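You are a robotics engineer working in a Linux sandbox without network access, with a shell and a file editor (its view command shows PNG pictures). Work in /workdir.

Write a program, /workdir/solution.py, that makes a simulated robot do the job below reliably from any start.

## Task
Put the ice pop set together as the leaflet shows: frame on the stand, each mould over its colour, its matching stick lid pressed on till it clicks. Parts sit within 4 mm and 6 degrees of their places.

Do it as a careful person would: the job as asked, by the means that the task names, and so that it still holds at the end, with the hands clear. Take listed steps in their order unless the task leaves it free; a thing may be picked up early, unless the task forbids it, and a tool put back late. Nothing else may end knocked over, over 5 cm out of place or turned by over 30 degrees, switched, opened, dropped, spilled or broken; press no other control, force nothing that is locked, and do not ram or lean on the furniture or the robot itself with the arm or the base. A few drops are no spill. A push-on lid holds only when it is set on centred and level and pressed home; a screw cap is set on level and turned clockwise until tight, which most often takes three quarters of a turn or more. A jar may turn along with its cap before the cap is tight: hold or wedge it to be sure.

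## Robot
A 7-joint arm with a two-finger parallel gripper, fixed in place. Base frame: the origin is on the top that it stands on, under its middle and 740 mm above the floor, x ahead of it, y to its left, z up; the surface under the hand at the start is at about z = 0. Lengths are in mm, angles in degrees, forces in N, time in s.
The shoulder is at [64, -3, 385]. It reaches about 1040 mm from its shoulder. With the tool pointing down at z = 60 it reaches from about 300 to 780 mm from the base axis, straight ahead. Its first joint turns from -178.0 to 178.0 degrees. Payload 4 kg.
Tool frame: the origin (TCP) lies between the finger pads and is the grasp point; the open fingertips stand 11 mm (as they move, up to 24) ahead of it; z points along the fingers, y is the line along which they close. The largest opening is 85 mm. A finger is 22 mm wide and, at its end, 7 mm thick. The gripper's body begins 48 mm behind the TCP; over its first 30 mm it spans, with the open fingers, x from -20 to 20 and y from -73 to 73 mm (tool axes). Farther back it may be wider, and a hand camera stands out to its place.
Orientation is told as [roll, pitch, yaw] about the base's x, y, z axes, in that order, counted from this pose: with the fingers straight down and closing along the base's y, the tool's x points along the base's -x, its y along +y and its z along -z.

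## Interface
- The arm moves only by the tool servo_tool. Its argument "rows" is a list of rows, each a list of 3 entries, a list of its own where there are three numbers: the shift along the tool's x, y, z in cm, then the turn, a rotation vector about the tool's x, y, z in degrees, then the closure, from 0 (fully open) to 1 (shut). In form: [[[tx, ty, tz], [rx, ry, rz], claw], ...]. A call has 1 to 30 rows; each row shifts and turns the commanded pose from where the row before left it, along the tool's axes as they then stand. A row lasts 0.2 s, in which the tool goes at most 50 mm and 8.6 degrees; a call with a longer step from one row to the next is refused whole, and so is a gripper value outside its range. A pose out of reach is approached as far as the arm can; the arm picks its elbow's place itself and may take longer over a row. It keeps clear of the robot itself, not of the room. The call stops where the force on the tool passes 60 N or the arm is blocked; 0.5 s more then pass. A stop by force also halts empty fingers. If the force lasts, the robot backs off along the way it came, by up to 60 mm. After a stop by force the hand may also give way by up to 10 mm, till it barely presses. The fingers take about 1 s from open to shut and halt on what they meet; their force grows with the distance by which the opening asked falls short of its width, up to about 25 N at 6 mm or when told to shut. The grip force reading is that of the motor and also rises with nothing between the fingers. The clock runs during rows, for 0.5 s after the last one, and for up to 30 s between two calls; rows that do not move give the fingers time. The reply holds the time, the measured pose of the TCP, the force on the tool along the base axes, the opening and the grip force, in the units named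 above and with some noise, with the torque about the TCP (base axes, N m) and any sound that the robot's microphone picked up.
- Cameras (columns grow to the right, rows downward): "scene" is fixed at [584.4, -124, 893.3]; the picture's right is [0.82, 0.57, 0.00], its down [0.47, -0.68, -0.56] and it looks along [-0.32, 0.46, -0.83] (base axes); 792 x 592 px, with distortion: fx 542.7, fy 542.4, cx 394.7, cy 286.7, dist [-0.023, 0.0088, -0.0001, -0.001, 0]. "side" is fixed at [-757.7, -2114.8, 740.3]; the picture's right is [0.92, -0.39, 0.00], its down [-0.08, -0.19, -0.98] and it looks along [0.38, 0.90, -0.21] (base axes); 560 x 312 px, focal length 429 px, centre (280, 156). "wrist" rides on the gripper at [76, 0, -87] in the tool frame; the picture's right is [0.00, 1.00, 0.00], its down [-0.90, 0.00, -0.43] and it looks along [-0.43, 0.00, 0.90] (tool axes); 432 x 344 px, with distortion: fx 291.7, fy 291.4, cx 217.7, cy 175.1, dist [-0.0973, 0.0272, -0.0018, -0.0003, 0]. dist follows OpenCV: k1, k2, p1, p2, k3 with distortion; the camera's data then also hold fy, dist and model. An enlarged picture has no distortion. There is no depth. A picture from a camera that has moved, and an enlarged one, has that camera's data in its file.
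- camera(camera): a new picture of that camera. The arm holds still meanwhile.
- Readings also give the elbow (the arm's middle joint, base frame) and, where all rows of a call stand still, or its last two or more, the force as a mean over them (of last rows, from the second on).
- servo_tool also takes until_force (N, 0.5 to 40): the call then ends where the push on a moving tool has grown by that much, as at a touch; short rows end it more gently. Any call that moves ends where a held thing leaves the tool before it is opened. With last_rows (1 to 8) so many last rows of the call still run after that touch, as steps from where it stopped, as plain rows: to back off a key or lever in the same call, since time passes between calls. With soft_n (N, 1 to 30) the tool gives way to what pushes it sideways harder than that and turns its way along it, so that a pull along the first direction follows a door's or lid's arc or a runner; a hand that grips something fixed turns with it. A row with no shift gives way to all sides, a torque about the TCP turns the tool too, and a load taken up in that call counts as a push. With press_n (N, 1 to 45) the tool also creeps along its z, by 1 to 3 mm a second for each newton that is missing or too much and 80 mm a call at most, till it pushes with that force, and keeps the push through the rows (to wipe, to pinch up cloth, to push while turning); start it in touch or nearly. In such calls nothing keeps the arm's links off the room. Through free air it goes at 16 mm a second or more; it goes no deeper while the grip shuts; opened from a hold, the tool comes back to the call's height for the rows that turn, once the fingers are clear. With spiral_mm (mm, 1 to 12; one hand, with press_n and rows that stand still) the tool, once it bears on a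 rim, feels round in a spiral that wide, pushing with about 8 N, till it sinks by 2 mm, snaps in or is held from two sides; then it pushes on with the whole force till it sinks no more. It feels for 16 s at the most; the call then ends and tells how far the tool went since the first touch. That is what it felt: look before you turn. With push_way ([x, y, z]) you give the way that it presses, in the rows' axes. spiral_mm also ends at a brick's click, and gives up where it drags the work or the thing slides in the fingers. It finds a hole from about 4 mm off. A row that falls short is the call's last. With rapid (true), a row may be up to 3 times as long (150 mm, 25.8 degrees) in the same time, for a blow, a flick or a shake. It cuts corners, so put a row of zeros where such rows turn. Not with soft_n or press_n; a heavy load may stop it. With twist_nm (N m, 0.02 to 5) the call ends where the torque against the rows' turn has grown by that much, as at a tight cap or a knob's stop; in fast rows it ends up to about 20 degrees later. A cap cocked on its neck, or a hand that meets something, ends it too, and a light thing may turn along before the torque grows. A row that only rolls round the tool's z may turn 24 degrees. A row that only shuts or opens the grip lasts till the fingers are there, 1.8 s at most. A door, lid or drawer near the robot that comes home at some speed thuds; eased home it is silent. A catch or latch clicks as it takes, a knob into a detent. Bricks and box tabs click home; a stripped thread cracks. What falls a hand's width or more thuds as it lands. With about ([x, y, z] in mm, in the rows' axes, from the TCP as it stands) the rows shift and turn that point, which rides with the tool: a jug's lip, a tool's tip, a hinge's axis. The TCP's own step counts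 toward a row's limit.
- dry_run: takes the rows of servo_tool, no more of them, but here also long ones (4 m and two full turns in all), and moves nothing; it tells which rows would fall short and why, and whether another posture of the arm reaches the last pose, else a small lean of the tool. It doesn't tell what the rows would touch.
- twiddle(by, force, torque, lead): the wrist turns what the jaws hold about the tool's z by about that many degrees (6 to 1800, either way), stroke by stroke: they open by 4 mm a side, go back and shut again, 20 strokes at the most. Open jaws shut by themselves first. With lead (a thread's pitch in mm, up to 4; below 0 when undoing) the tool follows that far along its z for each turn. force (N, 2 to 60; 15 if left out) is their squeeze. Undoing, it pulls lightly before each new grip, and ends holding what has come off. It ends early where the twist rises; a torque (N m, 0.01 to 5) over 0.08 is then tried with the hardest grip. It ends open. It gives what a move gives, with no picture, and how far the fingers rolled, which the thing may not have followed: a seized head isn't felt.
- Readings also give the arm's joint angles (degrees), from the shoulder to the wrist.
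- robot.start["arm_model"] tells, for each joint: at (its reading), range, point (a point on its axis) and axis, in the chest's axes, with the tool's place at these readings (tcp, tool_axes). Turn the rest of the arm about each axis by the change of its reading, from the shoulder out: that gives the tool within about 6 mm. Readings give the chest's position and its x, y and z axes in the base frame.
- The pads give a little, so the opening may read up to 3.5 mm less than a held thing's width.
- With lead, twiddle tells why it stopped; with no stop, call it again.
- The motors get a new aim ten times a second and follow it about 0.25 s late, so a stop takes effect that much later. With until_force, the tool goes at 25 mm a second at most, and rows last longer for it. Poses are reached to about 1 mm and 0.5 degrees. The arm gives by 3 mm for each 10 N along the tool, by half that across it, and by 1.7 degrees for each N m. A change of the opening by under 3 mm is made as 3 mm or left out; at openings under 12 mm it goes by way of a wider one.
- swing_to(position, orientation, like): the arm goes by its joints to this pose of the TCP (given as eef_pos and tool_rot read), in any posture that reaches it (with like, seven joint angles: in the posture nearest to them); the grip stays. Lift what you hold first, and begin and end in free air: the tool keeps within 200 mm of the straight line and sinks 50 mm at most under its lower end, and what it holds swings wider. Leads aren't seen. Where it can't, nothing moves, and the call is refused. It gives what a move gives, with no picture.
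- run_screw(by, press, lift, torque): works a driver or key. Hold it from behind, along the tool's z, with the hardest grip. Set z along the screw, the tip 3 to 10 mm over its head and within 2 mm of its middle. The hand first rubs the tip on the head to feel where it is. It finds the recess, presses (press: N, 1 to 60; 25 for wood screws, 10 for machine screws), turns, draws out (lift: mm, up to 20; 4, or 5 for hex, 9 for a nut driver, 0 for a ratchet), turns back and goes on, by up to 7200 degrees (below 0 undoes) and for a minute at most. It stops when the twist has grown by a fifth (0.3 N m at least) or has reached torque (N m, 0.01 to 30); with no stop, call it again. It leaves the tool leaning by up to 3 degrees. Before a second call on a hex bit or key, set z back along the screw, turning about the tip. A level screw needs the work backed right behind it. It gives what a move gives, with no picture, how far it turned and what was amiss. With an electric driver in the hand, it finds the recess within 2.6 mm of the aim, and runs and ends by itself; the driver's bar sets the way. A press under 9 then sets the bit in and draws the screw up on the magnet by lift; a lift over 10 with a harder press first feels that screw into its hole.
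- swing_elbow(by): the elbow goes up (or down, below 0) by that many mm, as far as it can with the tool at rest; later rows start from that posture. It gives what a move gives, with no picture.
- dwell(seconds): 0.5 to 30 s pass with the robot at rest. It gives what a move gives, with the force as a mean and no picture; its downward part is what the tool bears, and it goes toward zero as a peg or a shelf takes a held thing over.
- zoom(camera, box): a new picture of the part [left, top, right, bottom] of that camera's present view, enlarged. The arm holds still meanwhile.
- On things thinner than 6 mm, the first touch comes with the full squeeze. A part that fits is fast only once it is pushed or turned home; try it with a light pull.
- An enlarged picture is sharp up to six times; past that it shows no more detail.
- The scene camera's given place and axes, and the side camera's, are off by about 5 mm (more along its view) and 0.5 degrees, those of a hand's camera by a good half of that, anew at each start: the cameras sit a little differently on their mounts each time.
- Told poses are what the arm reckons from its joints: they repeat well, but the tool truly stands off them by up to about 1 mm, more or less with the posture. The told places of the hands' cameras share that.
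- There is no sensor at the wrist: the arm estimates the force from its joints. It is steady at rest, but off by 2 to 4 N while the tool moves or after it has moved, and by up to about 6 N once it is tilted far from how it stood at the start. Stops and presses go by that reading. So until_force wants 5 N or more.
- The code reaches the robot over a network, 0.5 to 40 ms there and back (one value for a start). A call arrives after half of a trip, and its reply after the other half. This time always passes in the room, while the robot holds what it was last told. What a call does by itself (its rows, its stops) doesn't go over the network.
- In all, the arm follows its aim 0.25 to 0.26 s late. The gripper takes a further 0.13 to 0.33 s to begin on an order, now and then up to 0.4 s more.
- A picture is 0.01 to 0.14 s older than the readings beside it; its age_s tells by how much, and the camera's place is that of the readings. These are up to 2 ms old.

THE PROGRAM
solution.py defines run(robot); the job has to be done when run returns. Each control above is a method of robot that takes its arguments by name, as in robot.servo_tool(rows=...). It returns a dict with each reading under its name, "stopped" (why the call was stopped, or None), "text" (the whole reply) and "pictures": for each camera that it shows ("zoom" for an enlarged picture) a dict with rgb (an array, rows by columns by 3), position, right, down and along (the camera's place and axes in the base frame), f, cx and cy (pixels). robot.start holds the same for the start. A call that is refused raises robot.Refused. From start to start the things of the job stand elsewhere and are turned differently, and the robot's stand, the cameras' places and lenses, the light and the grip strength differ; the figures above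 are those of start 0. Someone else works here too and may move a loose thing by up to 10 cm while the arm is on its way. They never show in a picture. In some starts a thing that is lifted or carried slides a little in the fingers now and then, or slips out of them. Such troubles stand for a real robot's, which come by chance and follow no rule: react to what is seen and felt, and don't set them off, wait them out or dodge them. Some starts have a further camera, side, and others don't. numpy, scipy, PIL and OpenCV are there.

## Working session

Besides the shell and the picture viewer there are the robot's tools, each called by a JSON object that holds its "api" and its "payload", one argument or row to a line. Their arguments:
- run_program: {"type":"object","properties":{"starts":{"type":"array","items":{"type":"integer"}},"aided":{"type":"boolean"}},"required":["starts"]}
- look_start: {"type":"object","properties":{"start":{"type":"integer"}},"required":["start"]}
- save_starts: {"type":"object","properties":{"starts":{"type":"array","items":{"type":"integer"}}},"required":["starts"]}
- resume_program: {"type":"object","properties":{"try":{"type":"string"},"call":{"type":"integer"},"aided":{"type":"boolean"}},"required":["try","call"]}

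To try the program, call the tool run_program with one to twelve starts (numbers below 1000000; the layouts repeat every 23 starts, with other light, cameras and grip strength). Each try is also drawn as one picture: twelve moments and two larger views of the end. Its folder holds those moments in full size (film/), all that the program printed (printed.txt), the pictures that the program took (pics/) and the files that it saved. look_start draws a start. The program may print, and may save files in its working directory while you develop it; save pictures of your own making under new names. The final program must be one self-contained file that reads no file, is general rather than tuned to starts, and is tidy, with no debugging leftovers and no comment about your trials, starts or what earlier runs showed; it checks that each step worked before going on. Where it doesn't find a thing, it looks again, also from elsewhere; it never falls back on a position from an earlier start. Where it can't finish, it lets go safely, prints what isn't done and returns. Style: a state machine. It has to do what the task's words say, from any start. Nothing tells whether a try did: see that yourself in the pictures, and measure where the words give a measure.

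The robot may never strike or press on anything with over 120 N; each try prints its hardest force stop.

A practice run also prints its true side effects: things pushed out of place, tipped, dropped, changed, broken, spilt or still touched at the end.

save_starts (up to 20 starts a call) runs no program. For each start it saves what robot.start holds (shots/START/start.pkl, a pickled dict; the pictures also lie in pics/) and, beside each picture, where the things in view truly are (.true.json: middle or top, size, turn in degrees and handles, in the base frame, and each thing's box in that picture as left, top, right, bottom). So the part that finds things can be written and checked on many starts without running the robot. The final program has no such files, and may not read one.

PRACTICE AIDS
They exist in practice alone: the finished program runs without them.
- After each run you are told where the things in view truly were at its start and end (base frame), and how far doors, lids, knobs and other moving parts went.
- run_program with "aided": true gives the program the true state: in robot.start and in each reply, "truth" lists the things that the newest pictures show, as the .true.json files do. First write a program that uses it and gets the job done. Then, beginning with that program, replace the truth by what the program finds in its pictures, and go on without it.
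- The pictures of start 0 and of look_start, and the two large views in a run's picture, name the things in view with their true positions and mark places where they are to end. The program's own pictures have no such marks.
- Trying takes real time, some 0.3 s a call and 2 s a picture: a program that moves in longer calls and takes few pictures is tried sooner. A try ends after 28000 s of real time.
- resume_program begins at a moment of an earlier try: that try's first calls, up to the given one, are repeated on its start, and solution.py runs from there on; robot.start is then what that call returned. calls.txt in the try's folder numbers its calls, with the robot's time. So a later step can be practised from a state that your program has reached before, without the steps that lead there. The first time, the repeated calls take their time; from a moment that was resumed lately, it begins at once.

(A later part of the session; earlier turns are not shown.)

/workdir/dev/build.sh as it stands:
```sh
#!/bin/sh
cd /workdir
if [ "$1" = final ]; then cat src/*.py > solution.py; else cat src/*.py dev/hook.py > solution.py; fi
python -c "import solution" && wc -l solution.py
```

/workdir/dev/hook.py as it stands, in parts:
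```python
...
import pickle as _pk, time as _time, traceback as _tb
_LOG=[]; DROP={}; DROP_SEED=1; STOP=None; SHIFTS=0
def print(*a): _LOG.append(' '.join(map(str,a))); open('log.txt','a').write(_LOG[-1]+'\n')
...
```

View /workdir/runs/028_start4008/film.png

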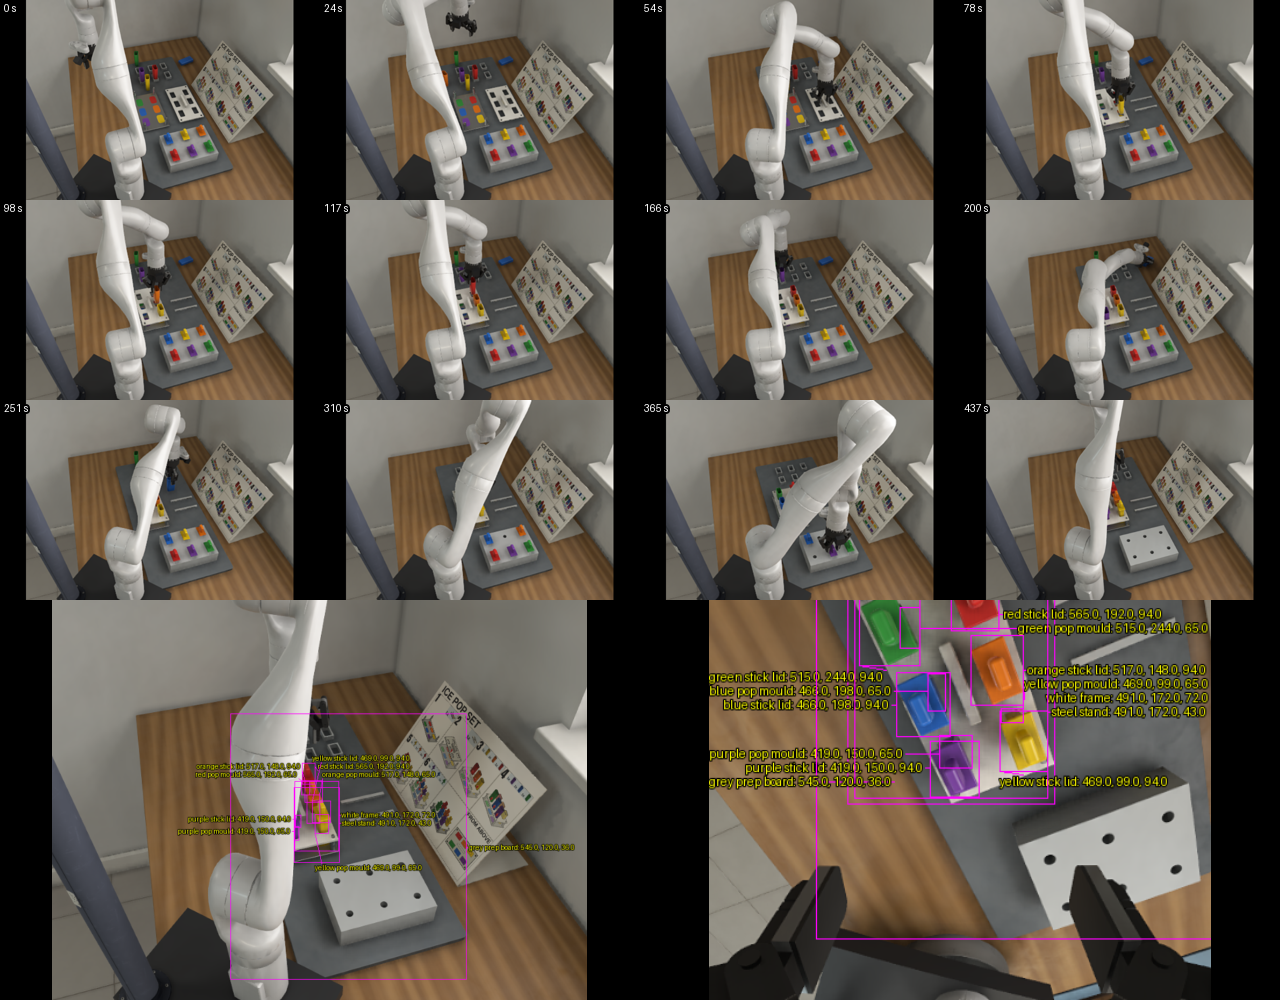

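```bash
cd /workdir; awk '/#10[0-9] /,/#125 /' runs/028_start4008/log.txt | cut -c1-250 | head -14; echo; awk '/#15[0-9] /,/#200 /' runs/028_start4008/log.txt | cut -c1-250 | head -16;  echo; awk '/#24[0-9] /,/#265 /' runs/028_start4011/log.txt | cut -c1-250 | head -12; echo; grep -B2 -A2 "first touch" runs/028_start40{01,04,06,12}/log.txt | cut -c20-330
```

```text
#100 108s cpu0 approach [725.  272.1  56.3] y45.0 t0.0 0.98/1.00
#104 112s cpu0 take w23.8 bias [ 0.3 -0.2  0.2 -0.1  0.7 -0. ] 0.92/0.61
#110 117s cpu0 carry slid [-0.  -0.  -0.1 -0.  -0.4 -0. ] [565.1 196.3 120.4] y45.5 t0.5 0.95/0.61
      #113 !  {'the tool went since the first touch': [-0.1, -4.1, -0.2]} [564.5, 191.6, 107.2] [-1.2, 3.1, 6.3] 23.8
#113 139s cpu0 lower left [ 0.3 -4.1 -0.3] F [-0.74 -0.07  6.1 ]
      #116 ! move off [-0.5 -2.4 -5.1] 0.0 joints [37.7, 46.0, 31.7, 95.8, -40.9, 42.5, 58.4] F [-0.54 -0.12 -0.8 ]
release: the arm did not get to its pose
#123 148s cpu1 review stand [ 491.7  173.4   22.3    0.    -0.  -134.9] true None frame [492.  171.6  72. ] y44.7 t0.1
#135 157s cpu1 choose red mould [565.6 192.9  64. ] y44.1 t0.0 0.91/1.00 0.71/1.00 0.90/1.00
#136 157s cpu0 plan purple mould w24 lean0 open46 c4 final True [418. 149.  22.]
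#140 162s cpu0 approach [672.1 325.4  56.2] y44.6 t0.0 0.98/1.00
#144 166s cpu0 take w23.8 bias [ 0.2 -0.3 -0.  -0.1  0.1 -0.1] 0.93/0.62
#150 172s cpu0 carry slid [ 0.   0.   0.2 -0.   0.8 -0. ] [419.5 149.7 119.9] y44.5 t0.8 0.88/0.64
#151 175s cpu0 lower left [ 1.   0.4 -0.5] F [ 0.2 -0.7 -0.2]

#150 172s cpu0 carry slid [ 0.   0.   0.2 -0.   0.8 -0. ] [419.5 149.7 119.9] y44.5 t0.8 0.88/0.64
#151 175s cpu0 lower left [ 1.   0.4 -0.5] F [ 0.2 -0.7 -0.2]
#154 177s cpu0 check [419.5 150.4  64.9] y44.9 t0.0 0.92/1.00
#155 177s cpu12 plan blue mould w44 lean145 open80 c263 final False [672. 111.  24.]
#159 195s cpu0 approach [963.4 188.6  11.4] y58.4 t89.0 0.93/0.64
      #162 ! stopped in row 1: the held thing left the tool; the commanded pose is now the measured one {} [971.6, 177.5, 23.4] [-0.3, 1.6, -1.2] 43.7
#163 200s cpu0 take w43.7 bias [-0. -0. -0.  0.  0.  0.] 0.67/0.45
#168 210s cpu3 carry slid [-1.6  0.1  7.1 -0.1  2.   0.1] [683.7 157.7  76.2] y164.8 t86.8 0.67/0.48 0.29/0.71
#169 212s cpu0 lower left [ 0.1 -1.1 -5.6] F [-1.6 -0.5  1.7]
#172 214s cpu0 check [680.7 147.9  25.3] y164.6 t89.0 0.93/0.66
#173 214s cpu1 plan blue mould w44 lean75 open66 c95 final False [683. 152.  14.]
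#178 220s cpu0 approach [680.7 147.5  25.4] y164.6 t89.0 0.95/1.00
#182 226s cpu0 take w44.1 bias [ 1.  -0.2 -0.4 -0.1 -1.9 -0.1] 0.78/1.00
#187 234s cpu3 carry slid [-0.2  0.   0.3  0.   1.  -0. ] [683.2 152.5 113. ] y135.2 t1.1 0.90/1.00 0.20/1.00
#188 237s cpu0 lower left [ 0.4  0.  -0.4] F [-1.3  0.2  0.1]
#191 239s cpu0 check [682.7 151.5  56.5] y134.9 t0.0 0.94/1.00

#243 310s cpu0 take w23.5 bias [ 0.2  0.1  0.3  0.   0.8 -0. ] 0.90/0.59
#249 315s cpu0 carry slid [ 0.2 -0.  -0.4 -0.  -0.4  0. ] [238.1 387.6 120.7] y90.1 t0.6 0.87/0.58
      #252 !  {'the tool went since the first touch': [1.1, -3.1, 0.1]} [239.5, 386.3, 107.5] [0.9, -0.4, 9.6] 23.5
#252 337s cpu0 lower left [ 1.5 -2.   0.3] F [ 0.02 -1.69  7.63]
      #255 ! move off [-1.  -2.5 -5. ] 0.2 joints [67.9, 36.1, 4.5, 110.6, -5.3, 33.1, 30.9] F [ 0.54 -1.14  0.16]
release: the arm did not get to its pose
#262 346s cpu1 review stand [274.3 320.1  22.2   0.    0.1 -89.8] true None frame [275.4 319.8  72.4] y90.2 t0.0
#274 355s cpu1 choose green mould [240.  387.   64.6] y90.3 t0.0 0.92/1.00 0.72/1.00 0.90/1.00
#275 355s cpu2 plan yellow lid w12 lean0 open34 c15 final True [310. 253. 107.]
#278 361s cpu0 approach [370.   85.3  66. ] y90.2 t0.0 0.94/0.99
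#282 366s cpu0 take w12.0 bias [-0.5  0.2  1.   0.  -0.1  0. ] 0.91/0.37
#288 370s cpu0 carry slid [ 0.2 -0.  -0.2 -0.1  0.3 -0. ] [311.  253.2 166.2] y90.2 t0.3 0.91/0.42

log.txt-#144 146s cpu0 take w23.8 bias [ 0.1  0.2 -0.1  0.1  1.   0. ] 0.95/0.63
log.txt-#150 152s cpu0 carry slid [ 0.2 -0.1 -0.3 -0.  -0.6 -0. ] [239.5 369.7 120.2] y90.7 t0.8 0.93/0.63
log.txt:      #153 ! stopped in row 2: it sank and bears again, or is held from two sides; the commanded pose is now the measured one {'the tool went since the first touch': [0.1, -1.4, -43.6]} [239.8, 363.0, 105.1] [-0.2, -1.2, 1.3] 23.8
log.txt-#153 160s cpu0 lower left [ 0.3 -0.9 -0.4] F [-0.67 -1.6   4.73]
log.txt-#156 162s cpu0 check [239.7 368.4  64.2] y91.3 t0.0 0.96/1.00

log.txt-#372 365s cpu0 take w26.1 bias [ 0. -0.  0.  0.  0.  0.] 0.56/0.55
log.txt-#378 372s cpu3 carry slid [-0.1  0.1  1.1  0.1 -2.6 -0.1] [238.4 437.8 163.8] y91.0 t2.6 0.69/0.68 0.32/0.66
log.txt:      #381 ! stopped in row 2: it sank and bears again, or is held from two sides; the commanded pose is now the measured one {'the tool went since the first touch': [-1.5, 2.7, -4.9]} [239.5, 440.9, 136.9] [-0.8, 0.0, 2.0] 26.1
log.txt-#381 385s cpu0 lower left [-0.3  3.1  0.5] F [-0.89 -2.01  7.82]
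log.txt-      #385 !  {'heard': 'snap'} [239.6, 440.5, 135.1] [-1.2, -4.0, 18.2] 26.1

log.txt-#156 179s cpu0 take w23.6 bias [ 0.3  0.2  0.7  0.1  0.7 -0. ] 0.90/0.58
log.txt-#162 184s cpu0 carry slid [ 0.  -0.  -0.3 -0.  -0.7  0. ] [188.9 302.1 120.1] y89.9 t0.8 0.90/0.58
log.txt:      #166 ! stopped in row 2: it sank and bears again, or is held from two sides; the commanded pose is now the measured one {'the tool went since the first touch': [0.0, 0.5, -39.6]} [188.8, 303.6, 107.0] [-0.7, 1.5, 0.2] 23.6
log.txt-#166 192s cpu0 lower left [0.  1.1 0.3] F [-0.85  0.05  2.26]
log.txt-#169 194s cpu0 check [188.7 304.2  64.6] y90.0 t0.0 0.92/1.00

log.txt-#124 141s cpu0 take w23.5 bias [-0.1 -0.2  0.6 -0.1  1.1 -0.1] 0.83/0.60
log.txt-#130 146s cpu0 carry slid [-0.4  0.  -2.1  0.  -1.1  0. ] [241.  251.3 122.6] y-89.6 t1.4 0.90/0.57
log.txt:      #133 ! stopped in row 2: it sank and bears again, or is held from two sides; the commanded pose is now the measured one {'the tool went since the first touch': [-1.8, -2.5, -43.6]} [238.7, 251.7, 105.0] [-1.2, 2.0, 0.8] 23.2
log.txt-#133 155s cpu0 lower left [-1.2 -1.9 -0.4] F [-1.45  1.75  3.66]
log.txt-#136 157s cpu0 check [238.4 251.9  64.2] y-89.6 t0.0 0.95/1.00

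log.txt-#182 230s cpu0 take w23.2 bias [ 0.3 -0.7  0.2 -0.4  0.1 -0.1] 0.85/0.58
log.txt-#188 236s cpu0 carry slid [-0.4 -0.1  0.4 -0.1 -0.5  0. ] [237.4 319.2 120.2] y90.4 t0.5 0.81/0.72
log.txt:      #191 ! stopped in row 2: it sank and bears again, or is held from two sides; the commanded pose is now the measured one {'the tool went since the first touch': [-0.4, -1.9, -43.8]} [237.6, 319.4, 106.6] [0.2, 0.7, 5.8] 23.2
log.txt-#191 246s cpu0 lower left [-0.3 -1.7 -0.9] F [0.36 0.93 6.14]
log.txt-#194 248s cpu0 check [236.3 319.9  64.6] y91.3 t0.0 0.97/1.00

log.txt-#241 316s cpu0 take w23.6 bias [-0.7 -0.7 -0.  -0.3  1.8 -0.2] 0.76/0.79
log.txt-#247 321s cpu0 carry slid [-0.9 -0.1  0.8 -0.1 -1.8  0.1] [236.6 386.5 118.7] y90.4 t1.9 0.82/0.76
log.txt:      #250 ! stopped in row 2: it sank and bears again, or is held from two sides; the commanded pose is now the measured one {'the tool went since the first touch': [0.6, -2.5, -43.1]} [238.2, 386.5, 106.9] [-1.0, 2.2, 1.4] 23.6
log.txt-#250 332s cpu0 lower left [ 0.4 -1.5 -0.7] F [0.7  1.35 6.56]
log.txt-#253 334s cpu0 check [237.2 388.3  64.6] y90.5 t0.0 0.95/1.00
```

```bash
cd /workdir; grep -E "^[a-z_]+:|Traceback|gone|SWING" runs/028_*/log.txt | cut -c10-160; echo; awk '/#33[0-9] /,0' runs/028_start4002/log.txt | cut -c1-200 | head -50
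```

```text
start4001/log.txt:carry: stopped in row 8: the held thing left the tool
start4001/log.txt:carry: stopped in row 11: the held thing left the tool
start4002/log.txt:carry: stopped in row 18: the held thing left the tool
start4002/log.txt:carry: stopped in row 4: the held thing left the tool
start4002/log.txt:lower: the green lid did not go down to its place
start4004/log.txt:carry: stopped in row 12: the held thing left the tool
start4006/log.txt:carry: stopped in row 11: the held thing left the tool
start4008/log.txt:release: the arm did not get to its pose
start4011/log.txt:release: the arm did not get to its pose

#330 374s cpu0 check [239.3 321.3  93.7] y90.1 t0.0 0.88/0.85
#331 374s cpu0 plan green lid w12 lean0 open34 c15 final True [239. 390. 108.]
#335 381s cpu0 approach [445.   -0.6  66.1] y90.1 t0.0 0.94/0.98
#339 385s cpu0 take w12.0 bias [-0.6 -0.2  0.7  0.   0.2 -0. ] 0.94/0.35
      #342 ! stopped in row 18: the held thing left the tool; the commanded pose is now the measured one {'heard': 'thud'} [354.6, 292.1, 257.3] [-0.1, -0.2, -1.1] 0.0
      #342 ! move off [115.2 -97.4   0. ] 56.6 joints [60.7, 25.2, 22.2, 105.8, -11.7, 51.5, 0.7] F [-0.1 -0.2 -1.1]
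carry: stopped in row 18: the held thing left the tool
#349 396s cpu1 review stand [275.1 319.7  22.5   0.   -0.  -90. ] true None frame [275.4 320.   72.6] y89.9 t0.1
#361 409s cpu1 choose green lid [368.4 329.   37.8] y-163.2 t110.7 0.00/0.22 0.55/1.00 0.56/1.00
#362 409s cpu5 plan green lid w12 lean105 open34 c233 final False [419. 450.  29.]
#366 420s cpu0 approach [368.2 329.2  37.8] y-163.6 t110.7 0.91/1.00
#370 424s cpu0 take w12.0 bias [-0.5 -0.3  1.3 -0.1  0.9  0.2] 0.87/0.84
      #373 ! stopped in row 4: the held thing left the tool; the commanded pose is now the measured one {} [441.6, 409.9, 128.0] [-0.5, 0.1, -1.7] 0.0
      #373 ! move off [-0.6 -0.1 -1.4] 0.3 joints [20.8, 66.9, -58.8, 78.9, 59.9, 68.7, 33.0] F [-0.5  0.1 -1.7]
carry: stopped in row 4: the held thing left the tool
#381 435s cpu1 review stand [275.1 319.7  22.5   0.   -0.  -90. ] true None frame [274.7 320.3  72.6] y89.9 t0.0
#393 446s cpu1 choose green lid [400.8 364.7  32.7] y-138.4 t107.0 0.35/1.00 0.01/1.00 0.92/1.00
#394 446s cpu5 plan green lid w12 lean105 open34 c217 final False [419. 450.  29.]
#398 458s cpu0 approach [401.  364.6  32.7] y-138.6 t106.9 0.93/1.00
#402 463s cpu0 take w12.0 bias [-0.1 -0.3 -0.   0.   0.6 -0.1] 0.80/0.75
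#407 470s cpu3 carry slid [-0.3 -0.   0.7 -0.  -0.2  0. ] [425.2 438.3 105.1] y-150.1 t107.3 0.93/0.75 0.19/0.68
#408 474s cpu0 lower left [ 0.8  0.  -0.6] F [ 0.4 -1.3 -0.9]
#411 476s cpu0 check [426.  440.1  32.7] y-150.3 t106.9 0.93/1.00
      #411 ! twisted [20.1, 79.5, -74.9, 77.0, 76.7, 79.6, 25.5] [451.2, 132.1, 468.0]
#415 479s cpu1 plan green lid w26 lean75 open62 c122 final False [445.  -1.  80.]
#419 484s cpu0 approach [425.9 439.3  32.7] y-150.5 t106.9 0.81/1.00
#423 489s cpu0 take w26.0 bias [-0. -0.  0.  0.  0.  0.] 0.48/0.55
#428 500s cpu2 carry slid [-1.  -0.1 -0.1  0.  -0.1  0. ] [444.2  -0.8 137.5] y129.9 t0.4 0.95/0.57 0.00/1.00
#429 503s cpu0 lower left [ 0.6  0.3 -1.6] F [-1.1  0.   0.5]
#432 505s cpu0 check [444.5  -0.9  66.1] y130.0 t0.1 0.93/0.71
#433 505s cpu0 plan green lid w12 lean0 open34 c14 final True [239. 390. 108.]
#438 512s cpu0 approach [445.6  -0.5  66.2] y130.1 t0.1 0.94/0.99
#442 517s cpu0 take w12.0 bias [-0.2 -0.1  1.  -0.   0.1  0. ] 0.93/0.35
#448 525s cpu0 carry slid [ 0.3  0.  -0.2 -0.1 -0.3 -0.1] [239.5 389.8 167. ] y-89.6 t0.3 0.83/0.40
      #451 !  {'the tool went since the first touch': [-1.8, -4.5, 0.0]} [237.5, 385.2, 143.7] [2.4, 1.6, 7.0] 12.0
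lower: the green lid did not go down to its place
#460 555s cpu0 carry slid [ 0.5  0.1  3.8  0.  -0.5 -0. ] [239.2 389.6 162.1] y-89.6 t0.3 0.79/0.43
      #463 ! stopped in row 2: it sank and bears again, or is held from two sides; the commanded pose is now the measured one {'the tool went since the first touch': [-3.4, -2.9, -5.1]} [236.0, 386.9,
#464 568s cpu0 lower left [-2.9 -1.2  3.7] F [0.1 0.6 0.4]
      #469 !  {'heard': 'snap'} [236.8, 387.8, 142.3] [0.3, -1.2, 24.1] 12.0
#470 572s cpu0 press 6 calls snap left [-3.  -1.7  2.2]
#473 574s cpu0 check [237.7 387.4  93.6] y-90.7 t0.0 0.83/0.88
#479 579s cpu1 review stand [275.1 319.7  22.5   0.   -0.  -90. ] true None frame [275.  319.8  72.7] y90.2 t0.0
      #485 ! twisted [-51.8, 55.1, -87.0, 130.9, 30.4, 34.5, 26.1] [261.9, -275.8, 630.7]
#490 591s cpu2 inspect       frame [275.1 319.6  72.1] y90.1 t0.2
      yellow mould [310.9 252.8  65. ] y90.3 t0.0
      orange mould [311.3 321.1  65.1] y90.2 t0.0
      red mould [311.  387.4  65.1] y90.3 t0.0
      purple mould [239.9 253.8  65. ] y90.1 t0.0
      blue mould [239.  321.   65.1] y89.9 t0.0
```

```bash
cd /workdir; sed -i 's/DROP={}; DROP_SEED=1/DROP={"lid":0.3,"mould":0.3,"frame":0.3}; DROP_SEED=7/' dev/hook.py; dev/build.sh; cat dev/drops.sh dev/odd.py
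```

```text
1901 solution.py
#!/bin/sh
# condensed log from the first drop on
for d in "$@"; do python /workdir/dev/odd.py $d | awk '/INJECTED|left the tool/{f=1} f||/==/' | grep -v "'thud'} " | sed -E 's/ cpu[0-9]+//; s/( [01]\.[0-9]{2}\/[01]\.[0-9]{2}){3}$//; s/out of reach, approached as far as the arm can//; s/; the commanded pose is now the measured one//; s/^(#[0-9]+) [0-9]+s/\1/' | cut -c1-150 | head -${N:-60}; done
import sys,glob,re,os
for d in sorted(sum((glob.glob(f'/workdir/runs/{a}*') for a in sys.argv[1:]),[])):
    f=d+'/log.txt' if os.path.exists(d+'/log.txt') else d+'/printed.txt'
    L=open(f).read().split('\n'); print('==',os.path.basename(d))
    sv=False
    for l in L:
        l=re.sub(r' +',' ',l).replace('[ ','[')
        if ' inspect ' in l: sv=True
        if sv and l.startswith(' ') and '#' not in l and 'lost' not in l: continue
        m=re.search(r'ERR \[([^\]]*)\] (\S+)',l); bad=False
        if m: bad=max(abs(float(x)) for x in m.group(1).split())>2.5 or abs(float(m.group(2)))>3
        m=re.search(r'slid \[([^\]]*)\]',l)
        if m: bad|=max(abs(float(x)) for x in m.group(1).split())>1.5
        m=re.search(r'(approach|check|take) .* (\d\.\d\d)/\d\.\d\d$',l)
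        if m: bad|=float(m.group(2))<0.68
        routine=re.match(r'#\d+ \d+s cpu\d+ (approach|check|take|carry|lower|press|survey|inspect|calibrate)',l) or (' plan ' in l and 'final True' in l) or (l.startswith(' ') and 'lost' not in l and '!' not in l and 'gone' not in l) or "'snap'" in l or not l
        if 'leaflet None' in l: bad=True
        if bad or not routine: print(l[:190])
```

{"api": "run_program", "payload": {
  "starts": [11,12,13,14,15,16,17,18,19,20],
  "aided": true
}}

```text
start 11: the program ran to its end; ended at 844 s after 689 calls; force stops 0; side effects: none; picture: runs/029_start11/film.png
truly, at the start (base frame, mm): white frame middle [405.0, 270.0, 34.0], turned -90.0 degrees; red pop mould middle [371.0, 673.0, 57.0], turned -167.0 degrees; orange pop mould middle [218.0, 439.0, 57.0], turned 162.0 degrees; yellow pop mould middle [295.0, 545.0, 57.0], turned -125.0 degrees; green pop mould middle [278.0, 677.0, 57.0], turned 148.0 degrees; blue pop mould middle [443.0, 607.0, 57.0], turned -25.0 degrees; purple pop mould middle [162.0, 598.0, 57.0], turned 89.0 degrees; red stick lid middle [245.0, -50.0, 66.0], turned -90.0 degrees; orange stick lid middle [395.0, 35.0, 66.0], turned -90.0 degrees; yellow stick lid middle [320.0, 35.0, 66.0], turned -90.0 degrees; green stick lid middle [395.0, -50.0, 66.0], turned -90.0 degrees; blue stick lid middle [245.0, 35.0, 66.0], turned -90.0 degrees; purple stick lid middle [320.0, -50.0, 66.0], turned -90.0 degrees; steel stand middle [225.0, 270.0, 43.0], turned -90.0 degrees; grey prep board middle [300.0, 270.0, 36.0], turned -90.0 degrees
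truly, at the end (base frame, mm): white frame middle [226.0, 270.0, 72.0], turned -90.0 degrees; red pop mould middle [261.0, 340.0, 65.0], turned -90.0 degrees; orange pop mould middle [262.0, 271.0, 65.0], turned -90.0 degrees; yellow pop mould middle [262.0, 201.0, 65.0], turned -90.0 degrees; green pop mould middle [190.0, 337.0, 65.0], turned 90.0 degrees; blue pop mould middle [191.0, 270.0, 65.0], turned -90.0 degrees; purple pop mould middle [191.0, 202.0, 65.0], turned 90.0 degrees; red stick lid middle [261.0, 340.0, 94.0], turned -90.0 degrees; orange stick lid middle [262.0, 271.0, 94.0], turned -90.0 degrees; yellow stick lid middle [262.0, 201.0, 94.0], turned -90.0 degrees; green stick lid middle [190.0, 337.0, 94.0], turned 91.0 degrees; blue stick lid middle [191.0, 270.0, 94.0], turned 90.0 degrees; purple stick lid middle [191.0, 202.0, 94.0], turned -89.0 degrees; steel stand middle [225.0, 270.0, 43.0], turned -90.0 degrees; grey prep board middle [300.0, 270.0, 36.0], turned -90.0 degrees; leaflet middle [607.0, 295.0, 133.0], turned -89.0 degrees
The ice pop set is put together.

start 12: the program ran to its end; ended at 671 s after 585 calls; force stops 0; side effects: none; picture: runs/029_start12/film.png
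truly, at the start (base frame, mm): white frame middle [405.0, 270.0, 34.0], turned -90.0 degrees; red pop mould middle [373.0, 640.0, 57.0], turned -81.0 degrees; orange pop mould middle [194.0, 560.0, 57.0], turned -88.0 degrees; yellow pop mould middle [439.0, 547.0, 57.0], turned -40.0 degrees; green pop mould middle [290.0, 677.0, 57.0], turned -151.0 degrees; blue pop mould middle [465.0, 632.0, 57.0], turned 178.0 degrees; purple pop mould middle [169.0, 476.0, 57.0], turned 156.0 degrees; red stick lid middle [245.0, -50.0, 66.0], turned -90.0 degrees; orange stick lid middle [395.0, 35.0, 66.0], turned -90.0 degrees; yellow stick lid middle [320.0, 35.0, 66.0], turned -90.0 degrees; green stick lid middle [395.0, -50.0, 66.0], turned -90.0 degrees; blue stick lid middle [245.0, 35.0, 66.0], turned -90.0 degrees; purple stick lid middle [320.0, -50.0, 66.0], turned -90.0 degrees; steel stand middle [225.0, 270.0, 43.0], turned -90.0 degrees; grey prep board middle [300.0, 270.0, 36.0], turned -90.0 degrees; leaflet middle [605.0, 278.0, 133.0], turned -93.0 degrees
truly, at the end (base frame, mm): white frame middle [225.0, 271.0, 72.0], turned -90.0 degrees; red pop mould middle [260.0, 339.0, 65.0], turned -90.0 degrees; orange pop mould middle [261.0, 272.0, 65.0], turned 90.0 degrees; yellow pop mould middle [261.0, 203.0, 65.0], turned -90.0 degrees; green pop mould middle [189.0, 340.0, 65.0], turned -90.0 degrees; blue pop mould middle [189.0, 271.0, 65.0], turned 89.0 degrees; purple pop mould middle [189.0, 203.0, 65.0], turned 90.0 degrees; red stick lid middle [260.0, 339.0, 94.0], turned -90.0 degrees; orange stick lid middle [261.0, 272.0, 94.0], turned -90.0 degrees; yellow stick lid middle [261.0, 203.0, 94.0], turned -90.0 degrees; green stick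 lid middle [189.0, 340.0, 94.0], turned 90.0 degrees; blue stick lid middle [189.0, 271.0, 94.0], turned -91.0 degrees; purple stick lid middle [189.0, 203.0, 94.0], turned 90.0 degrees; steel stand middle [225.0, 270.0, 43.0], turned -90.0 degrees; grey prep board middle [300.0, 270.0, 36.0], turned -90.0 degrees; leaflet middle [605.0, 278.0, 133.0], turned -93.0 degrees
The ice pop set is put together.

start 13: the program ran to its end; ended at 660 s after 589 calls; force stops 0; side effects: none; picture: runs/029_start13/film.png
truly, at the start (base frame, mm): white frame middle [455.0, 320.0, 34.0], turned -90.0 degrees; red pop mould middle [369.0, 693.0, 57.0], turned -172.0 degrees; orange pop mould middle [263.0, 700.0, 57.0], turned -90.0 degrees; yellow pop mould middle [451.0, 727.0, 57.0], turned -178.0 degrees; green pop mould middle [336.0, 556.0, 57.0], turned -113.0 degrees; blue pop mould middle [481.0, 590.0, 57.0], turned -160.0 degrees; purple pop mould middle [211.0, 549.0, 57.0], turned -23.0 degrees; red stick lid middle [295.0, 0.0, 66.0], turned -90.0 degrees; orange stick lid middle [445.0, 85.0, 66.0], turned -90.0 degrees; yellow stick lid middle [370.0, 85.0, 66.0], turned -90.0 degrees; green stick lid middle [445.0, 0.0, 66.0], turned -90.0 degrees; blue stick lid middle [295.0, 85.0, 66.0], turned -90.0 degrees; purple stick lid middle [370.0, 0.0, 66.0], turned -90.0 degrees; leaflet middle [661.0, 298.0, 133.0], turned -91.0 degrees; grey prep board middle [350.0, 320.0, 36.0], turned -90.0 degrees
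truly, at the end (base frame, mm): white frame middle [275.0, 320.0, 72.0], turned -90.0 degrees; red pop mould middle [312.0, 389.0, 65.0], turned -90.0 degrees; orange pop mould middle [311.0, 321.0, 65.0], turned -90.0 degrees; yellow pop mould middle [311.0, 252.0, 65.0], turned 91.0 degrees; green pop mould middle [240.0, 387.0, 65.0], turned -90.0 degrees; blue pop mould middle [239.0, 321.0, 65.0], turned 90.0 degrees; purple pop mould middle [239.0, 253.0, 65.0], turned -90.0 degrees; red stick lid middle [312.0, 389.0, 94.0], turned -90.0 degrees; orange stick lid middle [311.0, 321.0, 94.0], turned -90.0 degrees; yellow stick lid middle [311.0, 252.0, 94.0], turned 90.0 degrees; green stick lid middle [240.0, 387.0, 94.0], turned 90.0 degrees; blue stick lid middle [239.0, 321.0, 94.0], turned -89.0 degrees; purple stick lid middle [239.0, 253.0, 94.0], turned 90.0 degrees; steel stand middle [275.0, 320.0, 43.0], turned -90.0 degrees; grey prep board middle [350.0, 320.0, 36.0], turned -90.0 degrees; leaflet middle [661.0, 298.0, 133.0], turned -91.0 degrees
The ice pop set is put together.

start 14: the program ran to its end; ended at 631 s after 544 calls; force stops 0; side effects: none; picture: runs/029_start14/film.png
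truly, at the start (base frame, mm): white frame middle [455.0, 320.0, 34.0], turned -90.0 degrees; red pop mould middle [407.0, 613.0, 57.0], turned 91.0 degrees; orange pop mould middle [232.0, 572.0, 57.0], turned 11.0 degrees; yellow pop mould middle [432.0, 677.0, 57.0], turned -178.0 degrees; green pop mould middle [496.0, 708.0, 57.0], turned -177.0 degrees; blue pop mould middle [328.0, 707.0, 57.0], turned -87.0 degrees; purple pop mould middle [253.0, 482.0, 57.0], turned 16.0 degrees; red stick lid middle [295.0, 0.0, 66.0], turned -90.0 degrees; orange stick lid middle [445.0, 85.0, 66.0], turned -90.0 degrees; yellow stick lid middle [370.0, 85.0, 66.0], turned -90.0 degrees; green stick lid middle [445.0, 0.0, 66.0], turned -90.0 degrees; blue stick lid middle [295.0, 85.0, 66.0], turned -90.0 degrees; purple stick lid middle [370.0, 0.0, 66.0], turned -90.0 degrees; steel stand middle [275.0, 320.0, 43.0], turned -90.0 degrees; grey prep board middle [350.0, 320.0, 36.0], turned -90.0 degrees; leaflet middle [650.0, 353.0, 133.0], turned -90.0 degrees
truly, at the end (base frame, mm): white frame middle [275.0, 321.0, 72.0], turned -90.0 degrees; red pop mould middle [311.0, 389.0, 65.0], turned -90.0 degrees; orange pop mould middle [311.0, 321.0, 65.0], turned 91.0 degrees; yellow pop mould middle [311.0, 253.0, 65.0], turned -90.0 degrees; green pop mould middle [240.0, 390.0, 65.0], turned 90.0 degrees; blue pop mould middle [241.0, 321.0, 65.0], turned -90.0 degrees; purple pop mould middle [240.0, 254.0, 65.0], turned 90.0 degrees; red stick lid middle [311.0, 389.0, 94.0], turned -90.0 degrees; orange stick lid middle [311.0, 321.0, 94.0], turned 91.0 degrees; yellow stick lid middle [311.0, 253.0, 94.0], turned -90.0 degrees; green stick lid middle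 [240.0, 390.0, 94.0], turned 90.0 degrees; blue stick lid middle [241.0, 321.0, 94.0], turned -90.0 degrees; purple stick lid middle [240.0, 254.0, 94.0], turned 90.0 degrees; steel stand middle [275.0, 320.0, 43.0], turned -90.0 degrees; grey prep board middle [350.0, 320.0, 36.0], turned -90.0 degrees; leaflet middle [650.0, 353.0, 133.0], turned -90.0 degrees
The ice pop set is put together.

start 15: the program ran to its end; ended at 565 s after 530 calls; force stops 0; side effects: none; picture: runs/029_start15/film.png
truly, at the start (base frame, mm): white frame middle [455.0, 370.0, 34.0], turned -90.0 degrees; red pop mould middle [496.0, 709.0, 57.0], turned -159.0 degrees; orange pop mould middle [222.0, 683.0, 57.0], turned 8.0 degrees; yellow pop mould middle [384.0, 775.0, 57.0], turned -98.0 degrees; green pop mould middle [505.0, 761.0, 57.0], turned 154.0 degrees; blue pop mould middle [331.0, 670.0, 57.0], turned -130.0 degrees; purple pop mould middle [207.0, 543.0, 57.0], turned 43.0 degrees; red stick lid middle [295.0, 50.0, 66.0], turned -90.0 degrees; orange stick lid middle [445.0, 135.0, 66.0], turned -90.0 degrees; yellow stick lid middle [370.0, 135.0, 66.0], turned -90.0 degrees; green stick lid middle [445.0, 50.0, 66.0], turned -90.0 degrees; blue stick lid middle [295.0, 135.0, 66.0], turned -90.0 degrees; purple stick lid middle [370.0, 50.0, 66.0], turned -90.0 degrees; leaflet middle [653.0, 349.0, 133.0], turned -93.0 degrees; grey prep board middle [350.0, 370.0, 36.0], turned -90.0 degrees; steel stand middle [275.0, 370.0, 43.0], turned -90.0 degrees
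truly, at the end (base frame, mm): white frame middle [276.0, 371.0, 72.0], turned -90.0 degrees; red pop mould middle [312.0, 439.0, 65.0], turned -90.0 degrees; orange pop mould middle [313.0, 370.0, 65.0], turned -90.0 degrees; yellow pop mould middle [312.0, 302.0, 65.0], turned -90.0 degrees; green pop mould middle [241.0, 439.0, 65.0], turned -90.0 degrees; blue pop mould middle [241.0, 372.0, 65.0], turned -90.0 degrees; purple pop mould middle [240.0, 304.0, 65.0], turned 90.0 degrees; red stick lid middle [312.0, 439.0, 94.0], turned -90.0 degrees; orange stick lid middle [313.0, 370.0, 94.0], turned -89.0 degrees; yellow stick lid middle [312.0, 302.0, 94.0], turned -90.0 degrees; green stick lid middle [241.0, 439.0, 94.0], turned -90.0 degrees; blue stick lid middle [241.0, 372.0, 94.0], turned -91.0 degrees; purple stick lid middle [240.0, 304.0, 94.0], turned -90.0 degrees; steel stand middle [275.0, 370.0, 43.0], turned -90.0 degrees; grey prep board middle [350.0, 370.0, 36.0], turned -90.0 degrees; leaflet middle [653.0, 349.0, 133.0], turned -93.0 degrees
The ice pop set is put together.

start 16: the program ran to its end; ended at 383 s after 354 calls; force stops 0; side effects: none; picture: runs/029_start16/film.png
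truly, at the start (base frame, mm): white frame middle [455.0, 320.0, 34.0], turned -90.0 degrees; red pop mould middle [511.0, 585.0, 57.0], turned 92.0 degrees; orange pop mould middle [224.0, 539.0, 57.0], turned 147.0 degrees; yellow pop mould middle [445.0, 555.0, 57.0], turned -90.0 degrees; green pop mould middle [502.0, 711.0, 57.0], turned 133.0 degrees; blue pop mould middle [321.0, 673.0, 57.0], turned 151.0 degrees; purple pop mould middle [295.0, 555.0, 57.0], turned -90.0 degrees; red stick lid middle [295.0, 0.0, 66.0], turned -90.0 degrees; orange stick lid middle [445.0, 85.0, 66.0], turned -90.0 degrees; yellow stick lid middle [370.0, 85.0, 66.0], turned -90.0 degrees; green stick lid middle [445.0, 0.0, 66.0], turned -90.0 degrees; blue stick lid middle [295.0, 85.0, 66.0], turned -90.0 degrees; purple stick lid middle [370.0, 0.0, 66.0], turned -90.0 degrees; steel stand middle [275.0, 320.0, 43.0], turned -90.0 degrees; grey prep board middle [350.0, 320.0, 36.0], turned -90.0 degrees
truly, at the end (base frame, mm): white frame middle [276.0, 321.0, 72.0], turned -90.0 degrees; red pop mould middle [312.0, 388.0, 65.0], turned 90.0 degrees; orange pop mould middle [312.0, 320.0, 65.0], turned 89.0 degrees; yellow pop mould middle [312.0, 252.0, 65.0], turned -90.0 degrees; green pop mould middle [238.0, 388.0, 65.0], turned 90.0 degrees; blue pop mould middle [240.0, 320.0, 65.0], turned 90.0 degrees; purple pop mould middle [240.0, 254.0, 65.0], turned -90.0 degrees; red stick lid middle [312.0, 388.0, 94.0], turned -90.0 degrees; orange stick lid middle [312.0, 320.0, 94.0], turned -90.0 degrees; yellow stick lid middle [312.0, 252.0, 94.0], turned -90.0 degrees; green stick lid middle [238.0, 388.0, 94.0], turned 91.0 degrees; blue stick lid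 middle [240.0, 320.0, 94.0], turned -90.0 degrees; purple stick lid middle [240.0, 254.0, 94.0], turned 90.0 degrees; steel stand middle [275.0, 320.0, 43.0], turned -90.0 degrees; grey prep board middle [350.0, 320.0, 36.0], turned -90.0 degrees; leaflet middle [663.0, 266.0, 133.0], turned -89.0 degrees
The ice pop set is put together.

start 17: the program ran to its end; ended at 593 s after 521 calls; force stops 0; side effects: none; picture: runs/029_start17/film.png
truly, at the start (base frame, mm): white frame middle [455.0, 220.0, 34.0], turned -90.0 degrees; red pop mould middle [406.0, 614.0, 57.0], turned 30.0 degrees; orange pop mould middle [208.0, 446.0, 57.0], turned 123.0 degrees; yellow pop mould middle [497.0, 620.0, 57.0], turned 128.0 degrees; green pop mould middle [307.0, 624.0, 57.0], turned -92.0 degrees; blue pop mould middle [493.0, 473.0, 57.0], turned -106.0 degrees; purple pop mould middle [204.0, 567.0, 57.0], turned 153.0 degrees; red stick lid middle [295.0, -100.0, 66.0], turned -90.0 degrees; orange stick lid middle [445.0, -15.0, 66.0], turned -90.0 degrees; yellow stick lid middle [370.0, -15.0, 66.0], turned -90.0 degrees; green stick lid middle [445.0, -100.0, 66.0], turned -90.0 degrees; blue stick lid middle [295.0, -15.0, 66.0], turned -90.0 degrees; purple stick lid middle [370.0, -100.0, 66.0], turned -90.0 degrees; steel stand middle [275.0, 220.0, 43.0], turned -90.0 degrees; grey prep board middle [350.0, 220.0, 36.0], turned -90.0 degrees
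truly, at the end (base frame, mm): white frame middle [276.0, 221.0, 72.0], turned -90.0 degrees; red pop mould middle [312.0, 288.0, 65.0], turned 90.0 degrees; orange pop mould middle [312.0, 222.0, 65.0], turned 90.0 degrees; yellow pop mould middle [313.0, 152.0, 65.0], turned 90.0 degrees; green pop mould middle [241.0, 290.0, 65.0], turned -90.0 degrees; blue pop mould middle [239.0, 222.0, 65.0], turned 90.0 degrees; purple pop mould middle [241.0, 154.0, 65.0], turned 90.0 degrees; red stick lid middle [312.0, 288.0, 94.0], turned -90.0 degrees; orange stick lid middle [312.0, 222.0, 94.0], turned 90.0 degrees; yellow stick lid middle [313.0, 152.0, 94.0], turned -90.0 degrees; green stick lid middle [241.0, 290.0, 94.0], turned 89.0 degrees; blue stick lid middle [239.0, 222.0, 94.0], turned -90.0 degrees; purple stick lid middle [241.0, 154.0, 94.0], turned 90.0 degrees; steel stand middle [275.0, 220.0, 43.0], turned -90.0 degrees; grey prep board middle [350.0, 220.0, 36.0], turned -90.0 degrees; leaflet middle [657.0, 271.0, 133.0], turned -89.0 degrees
The ice pop set is put together.

start 18: the program ran to its end; ended at 670 s after 510 calls; force stops 0; side effects: none; picture: runs/029_start18/film.png
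truly, at the start (base frame, mm): white frame middle [405.0, 270.0, 34.0], turned -90.0 degrees; red pop mould middle [345.0, 632.0, 57.0], turned 100.0 degrees; orange pop mould middle [234.0, 447.0, 57.0], turned 132.0 degrees; yellow pop mould middle [395.0, 505.0, 57.0], turned -90.0 degrees; green pop mould middle [533.0, 571.0, 11.0], turned -79.0 degrees; blue pop mould middle [282.0, 618.0, 57.0], turned 58.0 degrees; purple pop mould middle [189.0, 524.0, 57.0], turned 150.0 degrees; red stick lid middle [245.0, -50.0, 66.0], turned -90.0 degrees; orange stick lid middle [395.0, 35.0, 66.0], turned -90.0 degrees; yellow stick lid middle [320.0, 35.0, 66.0], turned -90.0 degrees; green stick lid middle [395.0, -50.0, 66.0], turned -90.0 degrees; blue stick lid middle [245.0, 35.0, 66.0], turned -90.0 degrees; purple stick lid middle [320.0, -50.0, 66.0], turned -90.0 degrees; steel stand middle [225.0, 270.0, 43.0], turned -90.0 degrees; grey prep board middle [300.0, 270.0, 36.0], turned -90.0 degrees; leaflet middle [604.0, 304.0, 133.0], turned -88.0 degrees
truly, at the end (base frame, mm): white frame middle [224.0, 271.0, 72.0], turned -90.0 degrees; red pop mould middle [260.0, 340.0, 65.0], turned -90.0 degrees; orange pop mould middle [261.0, 272.0, 65.0], turned 90.0 degrees; yellow pop mould middle [262.0, 203.0, 65.0], turned -90.0 degrees; blue pop mould middle [189.0, 270.0, 65.0], turned 90.0 degrees; purple pop mould middle [189.0, 204.0, 65.0], turned 90.0 degrees; red stick lid middle [260.0, 340.0, 94.0], turned 90.0 degrees; orange stick lid middle [261.0, 272.0, 94.0], turned -90.0 degrees; yellow stick lid middle [262.0, 203.0, 94.0], turned -90.0 degrees; green stick lid middle [395.0, -50.0, 66.0], turned -90.0 degrees; blue stick lid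 middle [189.0, 270.0, 94.0], turned -89.0 degrees; purple stick lid middle [189.0, 204.0, 94.0], turned 90.0 degrees; steel stand middle [225.0, 270.0, 43.0], turned -90.0 degrees; grey prep board middle [300.0, 270.0, 36.0], turned -90.0 degrees; leaflet middle [604.0, 304.0, 133.0], turned -88.0 degrees
Not done: green mould, green lid

start 19: the program ran to its end; ended at 806 s after 675 calls; force stops 0; side effects: none; picture: runs/029_start19/film.png
truly, at the start (base frame, mm): white frame middle [455.0, 220.0, 34.0], turned -90.0 degrees; red pop mould middle [513.0, 496.0, 57.0], turned 47.0 degrees; orange pop mould middle [197.0, 520.0, 57.0], turned 131.0 degrees; yellow pop mould middle [337.0, 687.0, 11.0], turned 179.0 degrees; green pop mould middle [339.0, 494.0, 57.0], turned -75.0 degrees; blue pop mould middle [497.0, 616.0, 57.0], turned 118.0 degrees; purple pop mould middle [246.0, 592.0, 57.0], turned -57.0 degrees; red stick lid middle [295.0, -100.0, 66.0], turned -90.0 degrees; orange stick lid middle [445.0, -15.0, 66.0], turned -90.0 degrees; yellow stick lid middle [370.0, -15.0, 66.0], turned -90.0 degrees; green stick lid middle [445.0, -100.0, 66.0], turned -90.0 degrees; blue stick lid middle [295.0, -15.0, 66.0], turned -90.0 degrees; purple stick lid middle [370.0, -100.0, 66.0], turned -90.0 degrees; leaflet middle [659.0, 246.0, 133.0], turned -92.0 degrees; grey prep board middle [350.0, 220.0, 36.0], turned -90.0 degrees; steel stand middle [275.0, 220.0, 43.0], turned -90.0 degrees
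truly, at the end (base frame, mm): white frame middle [276.0, 221.0, 72.0], turned -90.0 degrees; red pop mould middle [313.0, 287.0, 65.0], turned 90.0 degrees; orange pop mould middle [311.0, 222.0, 65.0], turned 90.0 degrees; yellow pop mould middle [312.0, 153.0, 65.0], turned 90.0 degrees; green pop mould middle [240.0, 290.0, 65.0], turned -90.0 degrees; blue pop mould middle [239.0, 221.0, 65.0], turned -90.0 degrees; purple pop mould middle [240.0, 152.0, 65.0], turned -91.0 degrees; red stick lid middle [313.0, 287.0, 94.0], turned 89.0 degrees; orange stick lid middle [311.0, 222.0, 94.0], turned 90.0 degrees; yellow stick lid middle [312.0, 153.0, 94.0], turned 89.0 degrees; green stick lid middle [240.0, 290.0, 94.0], turned 90.0 degrees; blue stick lid middle [239.0, 221.0, 94.0], turned -90.0 degrees; purple stick lid middle [270.0, 50.0, 44.0], turned -142.0 degrees; steel stand middle [275.0, 220.0, 43.0], turned -90.0 degrees; grey prep board middle [350.0, 220.0, 36.0], turned -90.0 degrees; leaflet middle [659.0, 246.0, 133.0], turned -92.0 degrees
Not done: purple lid

start 20: the program ran to its end; ended at 370 s after 356 calls; force stops 0; side effects: none; picture: runs/029_start20/film.png
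truly, at the start (base frame, mm): white frame middle [455.0, 320.0, 34.0], turned -90.0 degrees; red pop mould middle [418.0, 556.0, 57.0], turned -89.0 degrees; orange pop mould middle [236.0, 637.0, 57.0], turned -158.0 degrees; yellow pop mould middle [488.0, 714.0, 57.0], turned 46.0 degrees; green pop mould middle [389.0, 689.0, 57.0], turned -9.0 degrees; blue pop mould middle [519.0, 615.0, 57.0], turned 43.0 degrees; purple pop mould middle [229.0, 693.0, 57.0], turned 179.0 degrees; red stick lid middle [295.0, 0.0, 66.0], turned -90.0 degrees; orange stick lid middle [445.0, 85.0, 66.0], turned -90.0 degrees; yellow stick lid middle [370.0, 85.0, 66.0], turned -90.0 degrees; green stick lid middle [445.0, 0.0, 66.0], turned -90.0 degrees; blue stick lid middle [295.0, 85.0, 66.0], turned -90.0 degrees; purple stick lid middle [370.0, 0.0, 66.0], turned -90.0 degrees; steel stand middle [275.0, 320.0, 43.0], turned -90.0 degrees
truly, at the end (base frame, mm): white frame middle [276.0, 320.0, 72.0], turned -90.0 degrees; red pop mould middle [312.0, 387.0, 65.0], turned -90.0 degrees; orange pop mould middle [311.0, 320.0, 65.0], turned -90.0 degrees; yellow pop mould middle [312.0, 252.0, 65.0], turned 90.0 degrees; green pop mould middle [241.0, 388.0, 65.0], turned -90.0 degrees; blue pop mould middle [239.0, 319.0, 65.0], turned 90.0 degrees; purple pop mould middle [241.0, 251.0, 65.0], turned 90.0 degrees; red stick lid middle [312.0, 387.0, 94.0], turned -90.0 degrees; orange stick lid middle [311.0, 320.0, 94.0], turned -90.0 degrees; yellow stick lid middle [312.0, 252.0, 94.0], turned -90.0 degrees; green stick lid middle [241.0, 388.0, 94.0], turned -90.0 degrees; blue stick lid middle [239.0, 319.0, 94.0], turned -90.0 degrees; purple stick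 lid middle [241.0, 251.0, 94.0], turned -90.0 degrees; steel stand middle [275.0, 320.0, 43.0], turned -90.0 degrees; grey prep board middle [350.0, 320.0, 36.0], turned -90.0 degrees; leaflet middle [646.0, 316.0, 133.0], turned -91.0 degrees
The ice pop set is put together.
```

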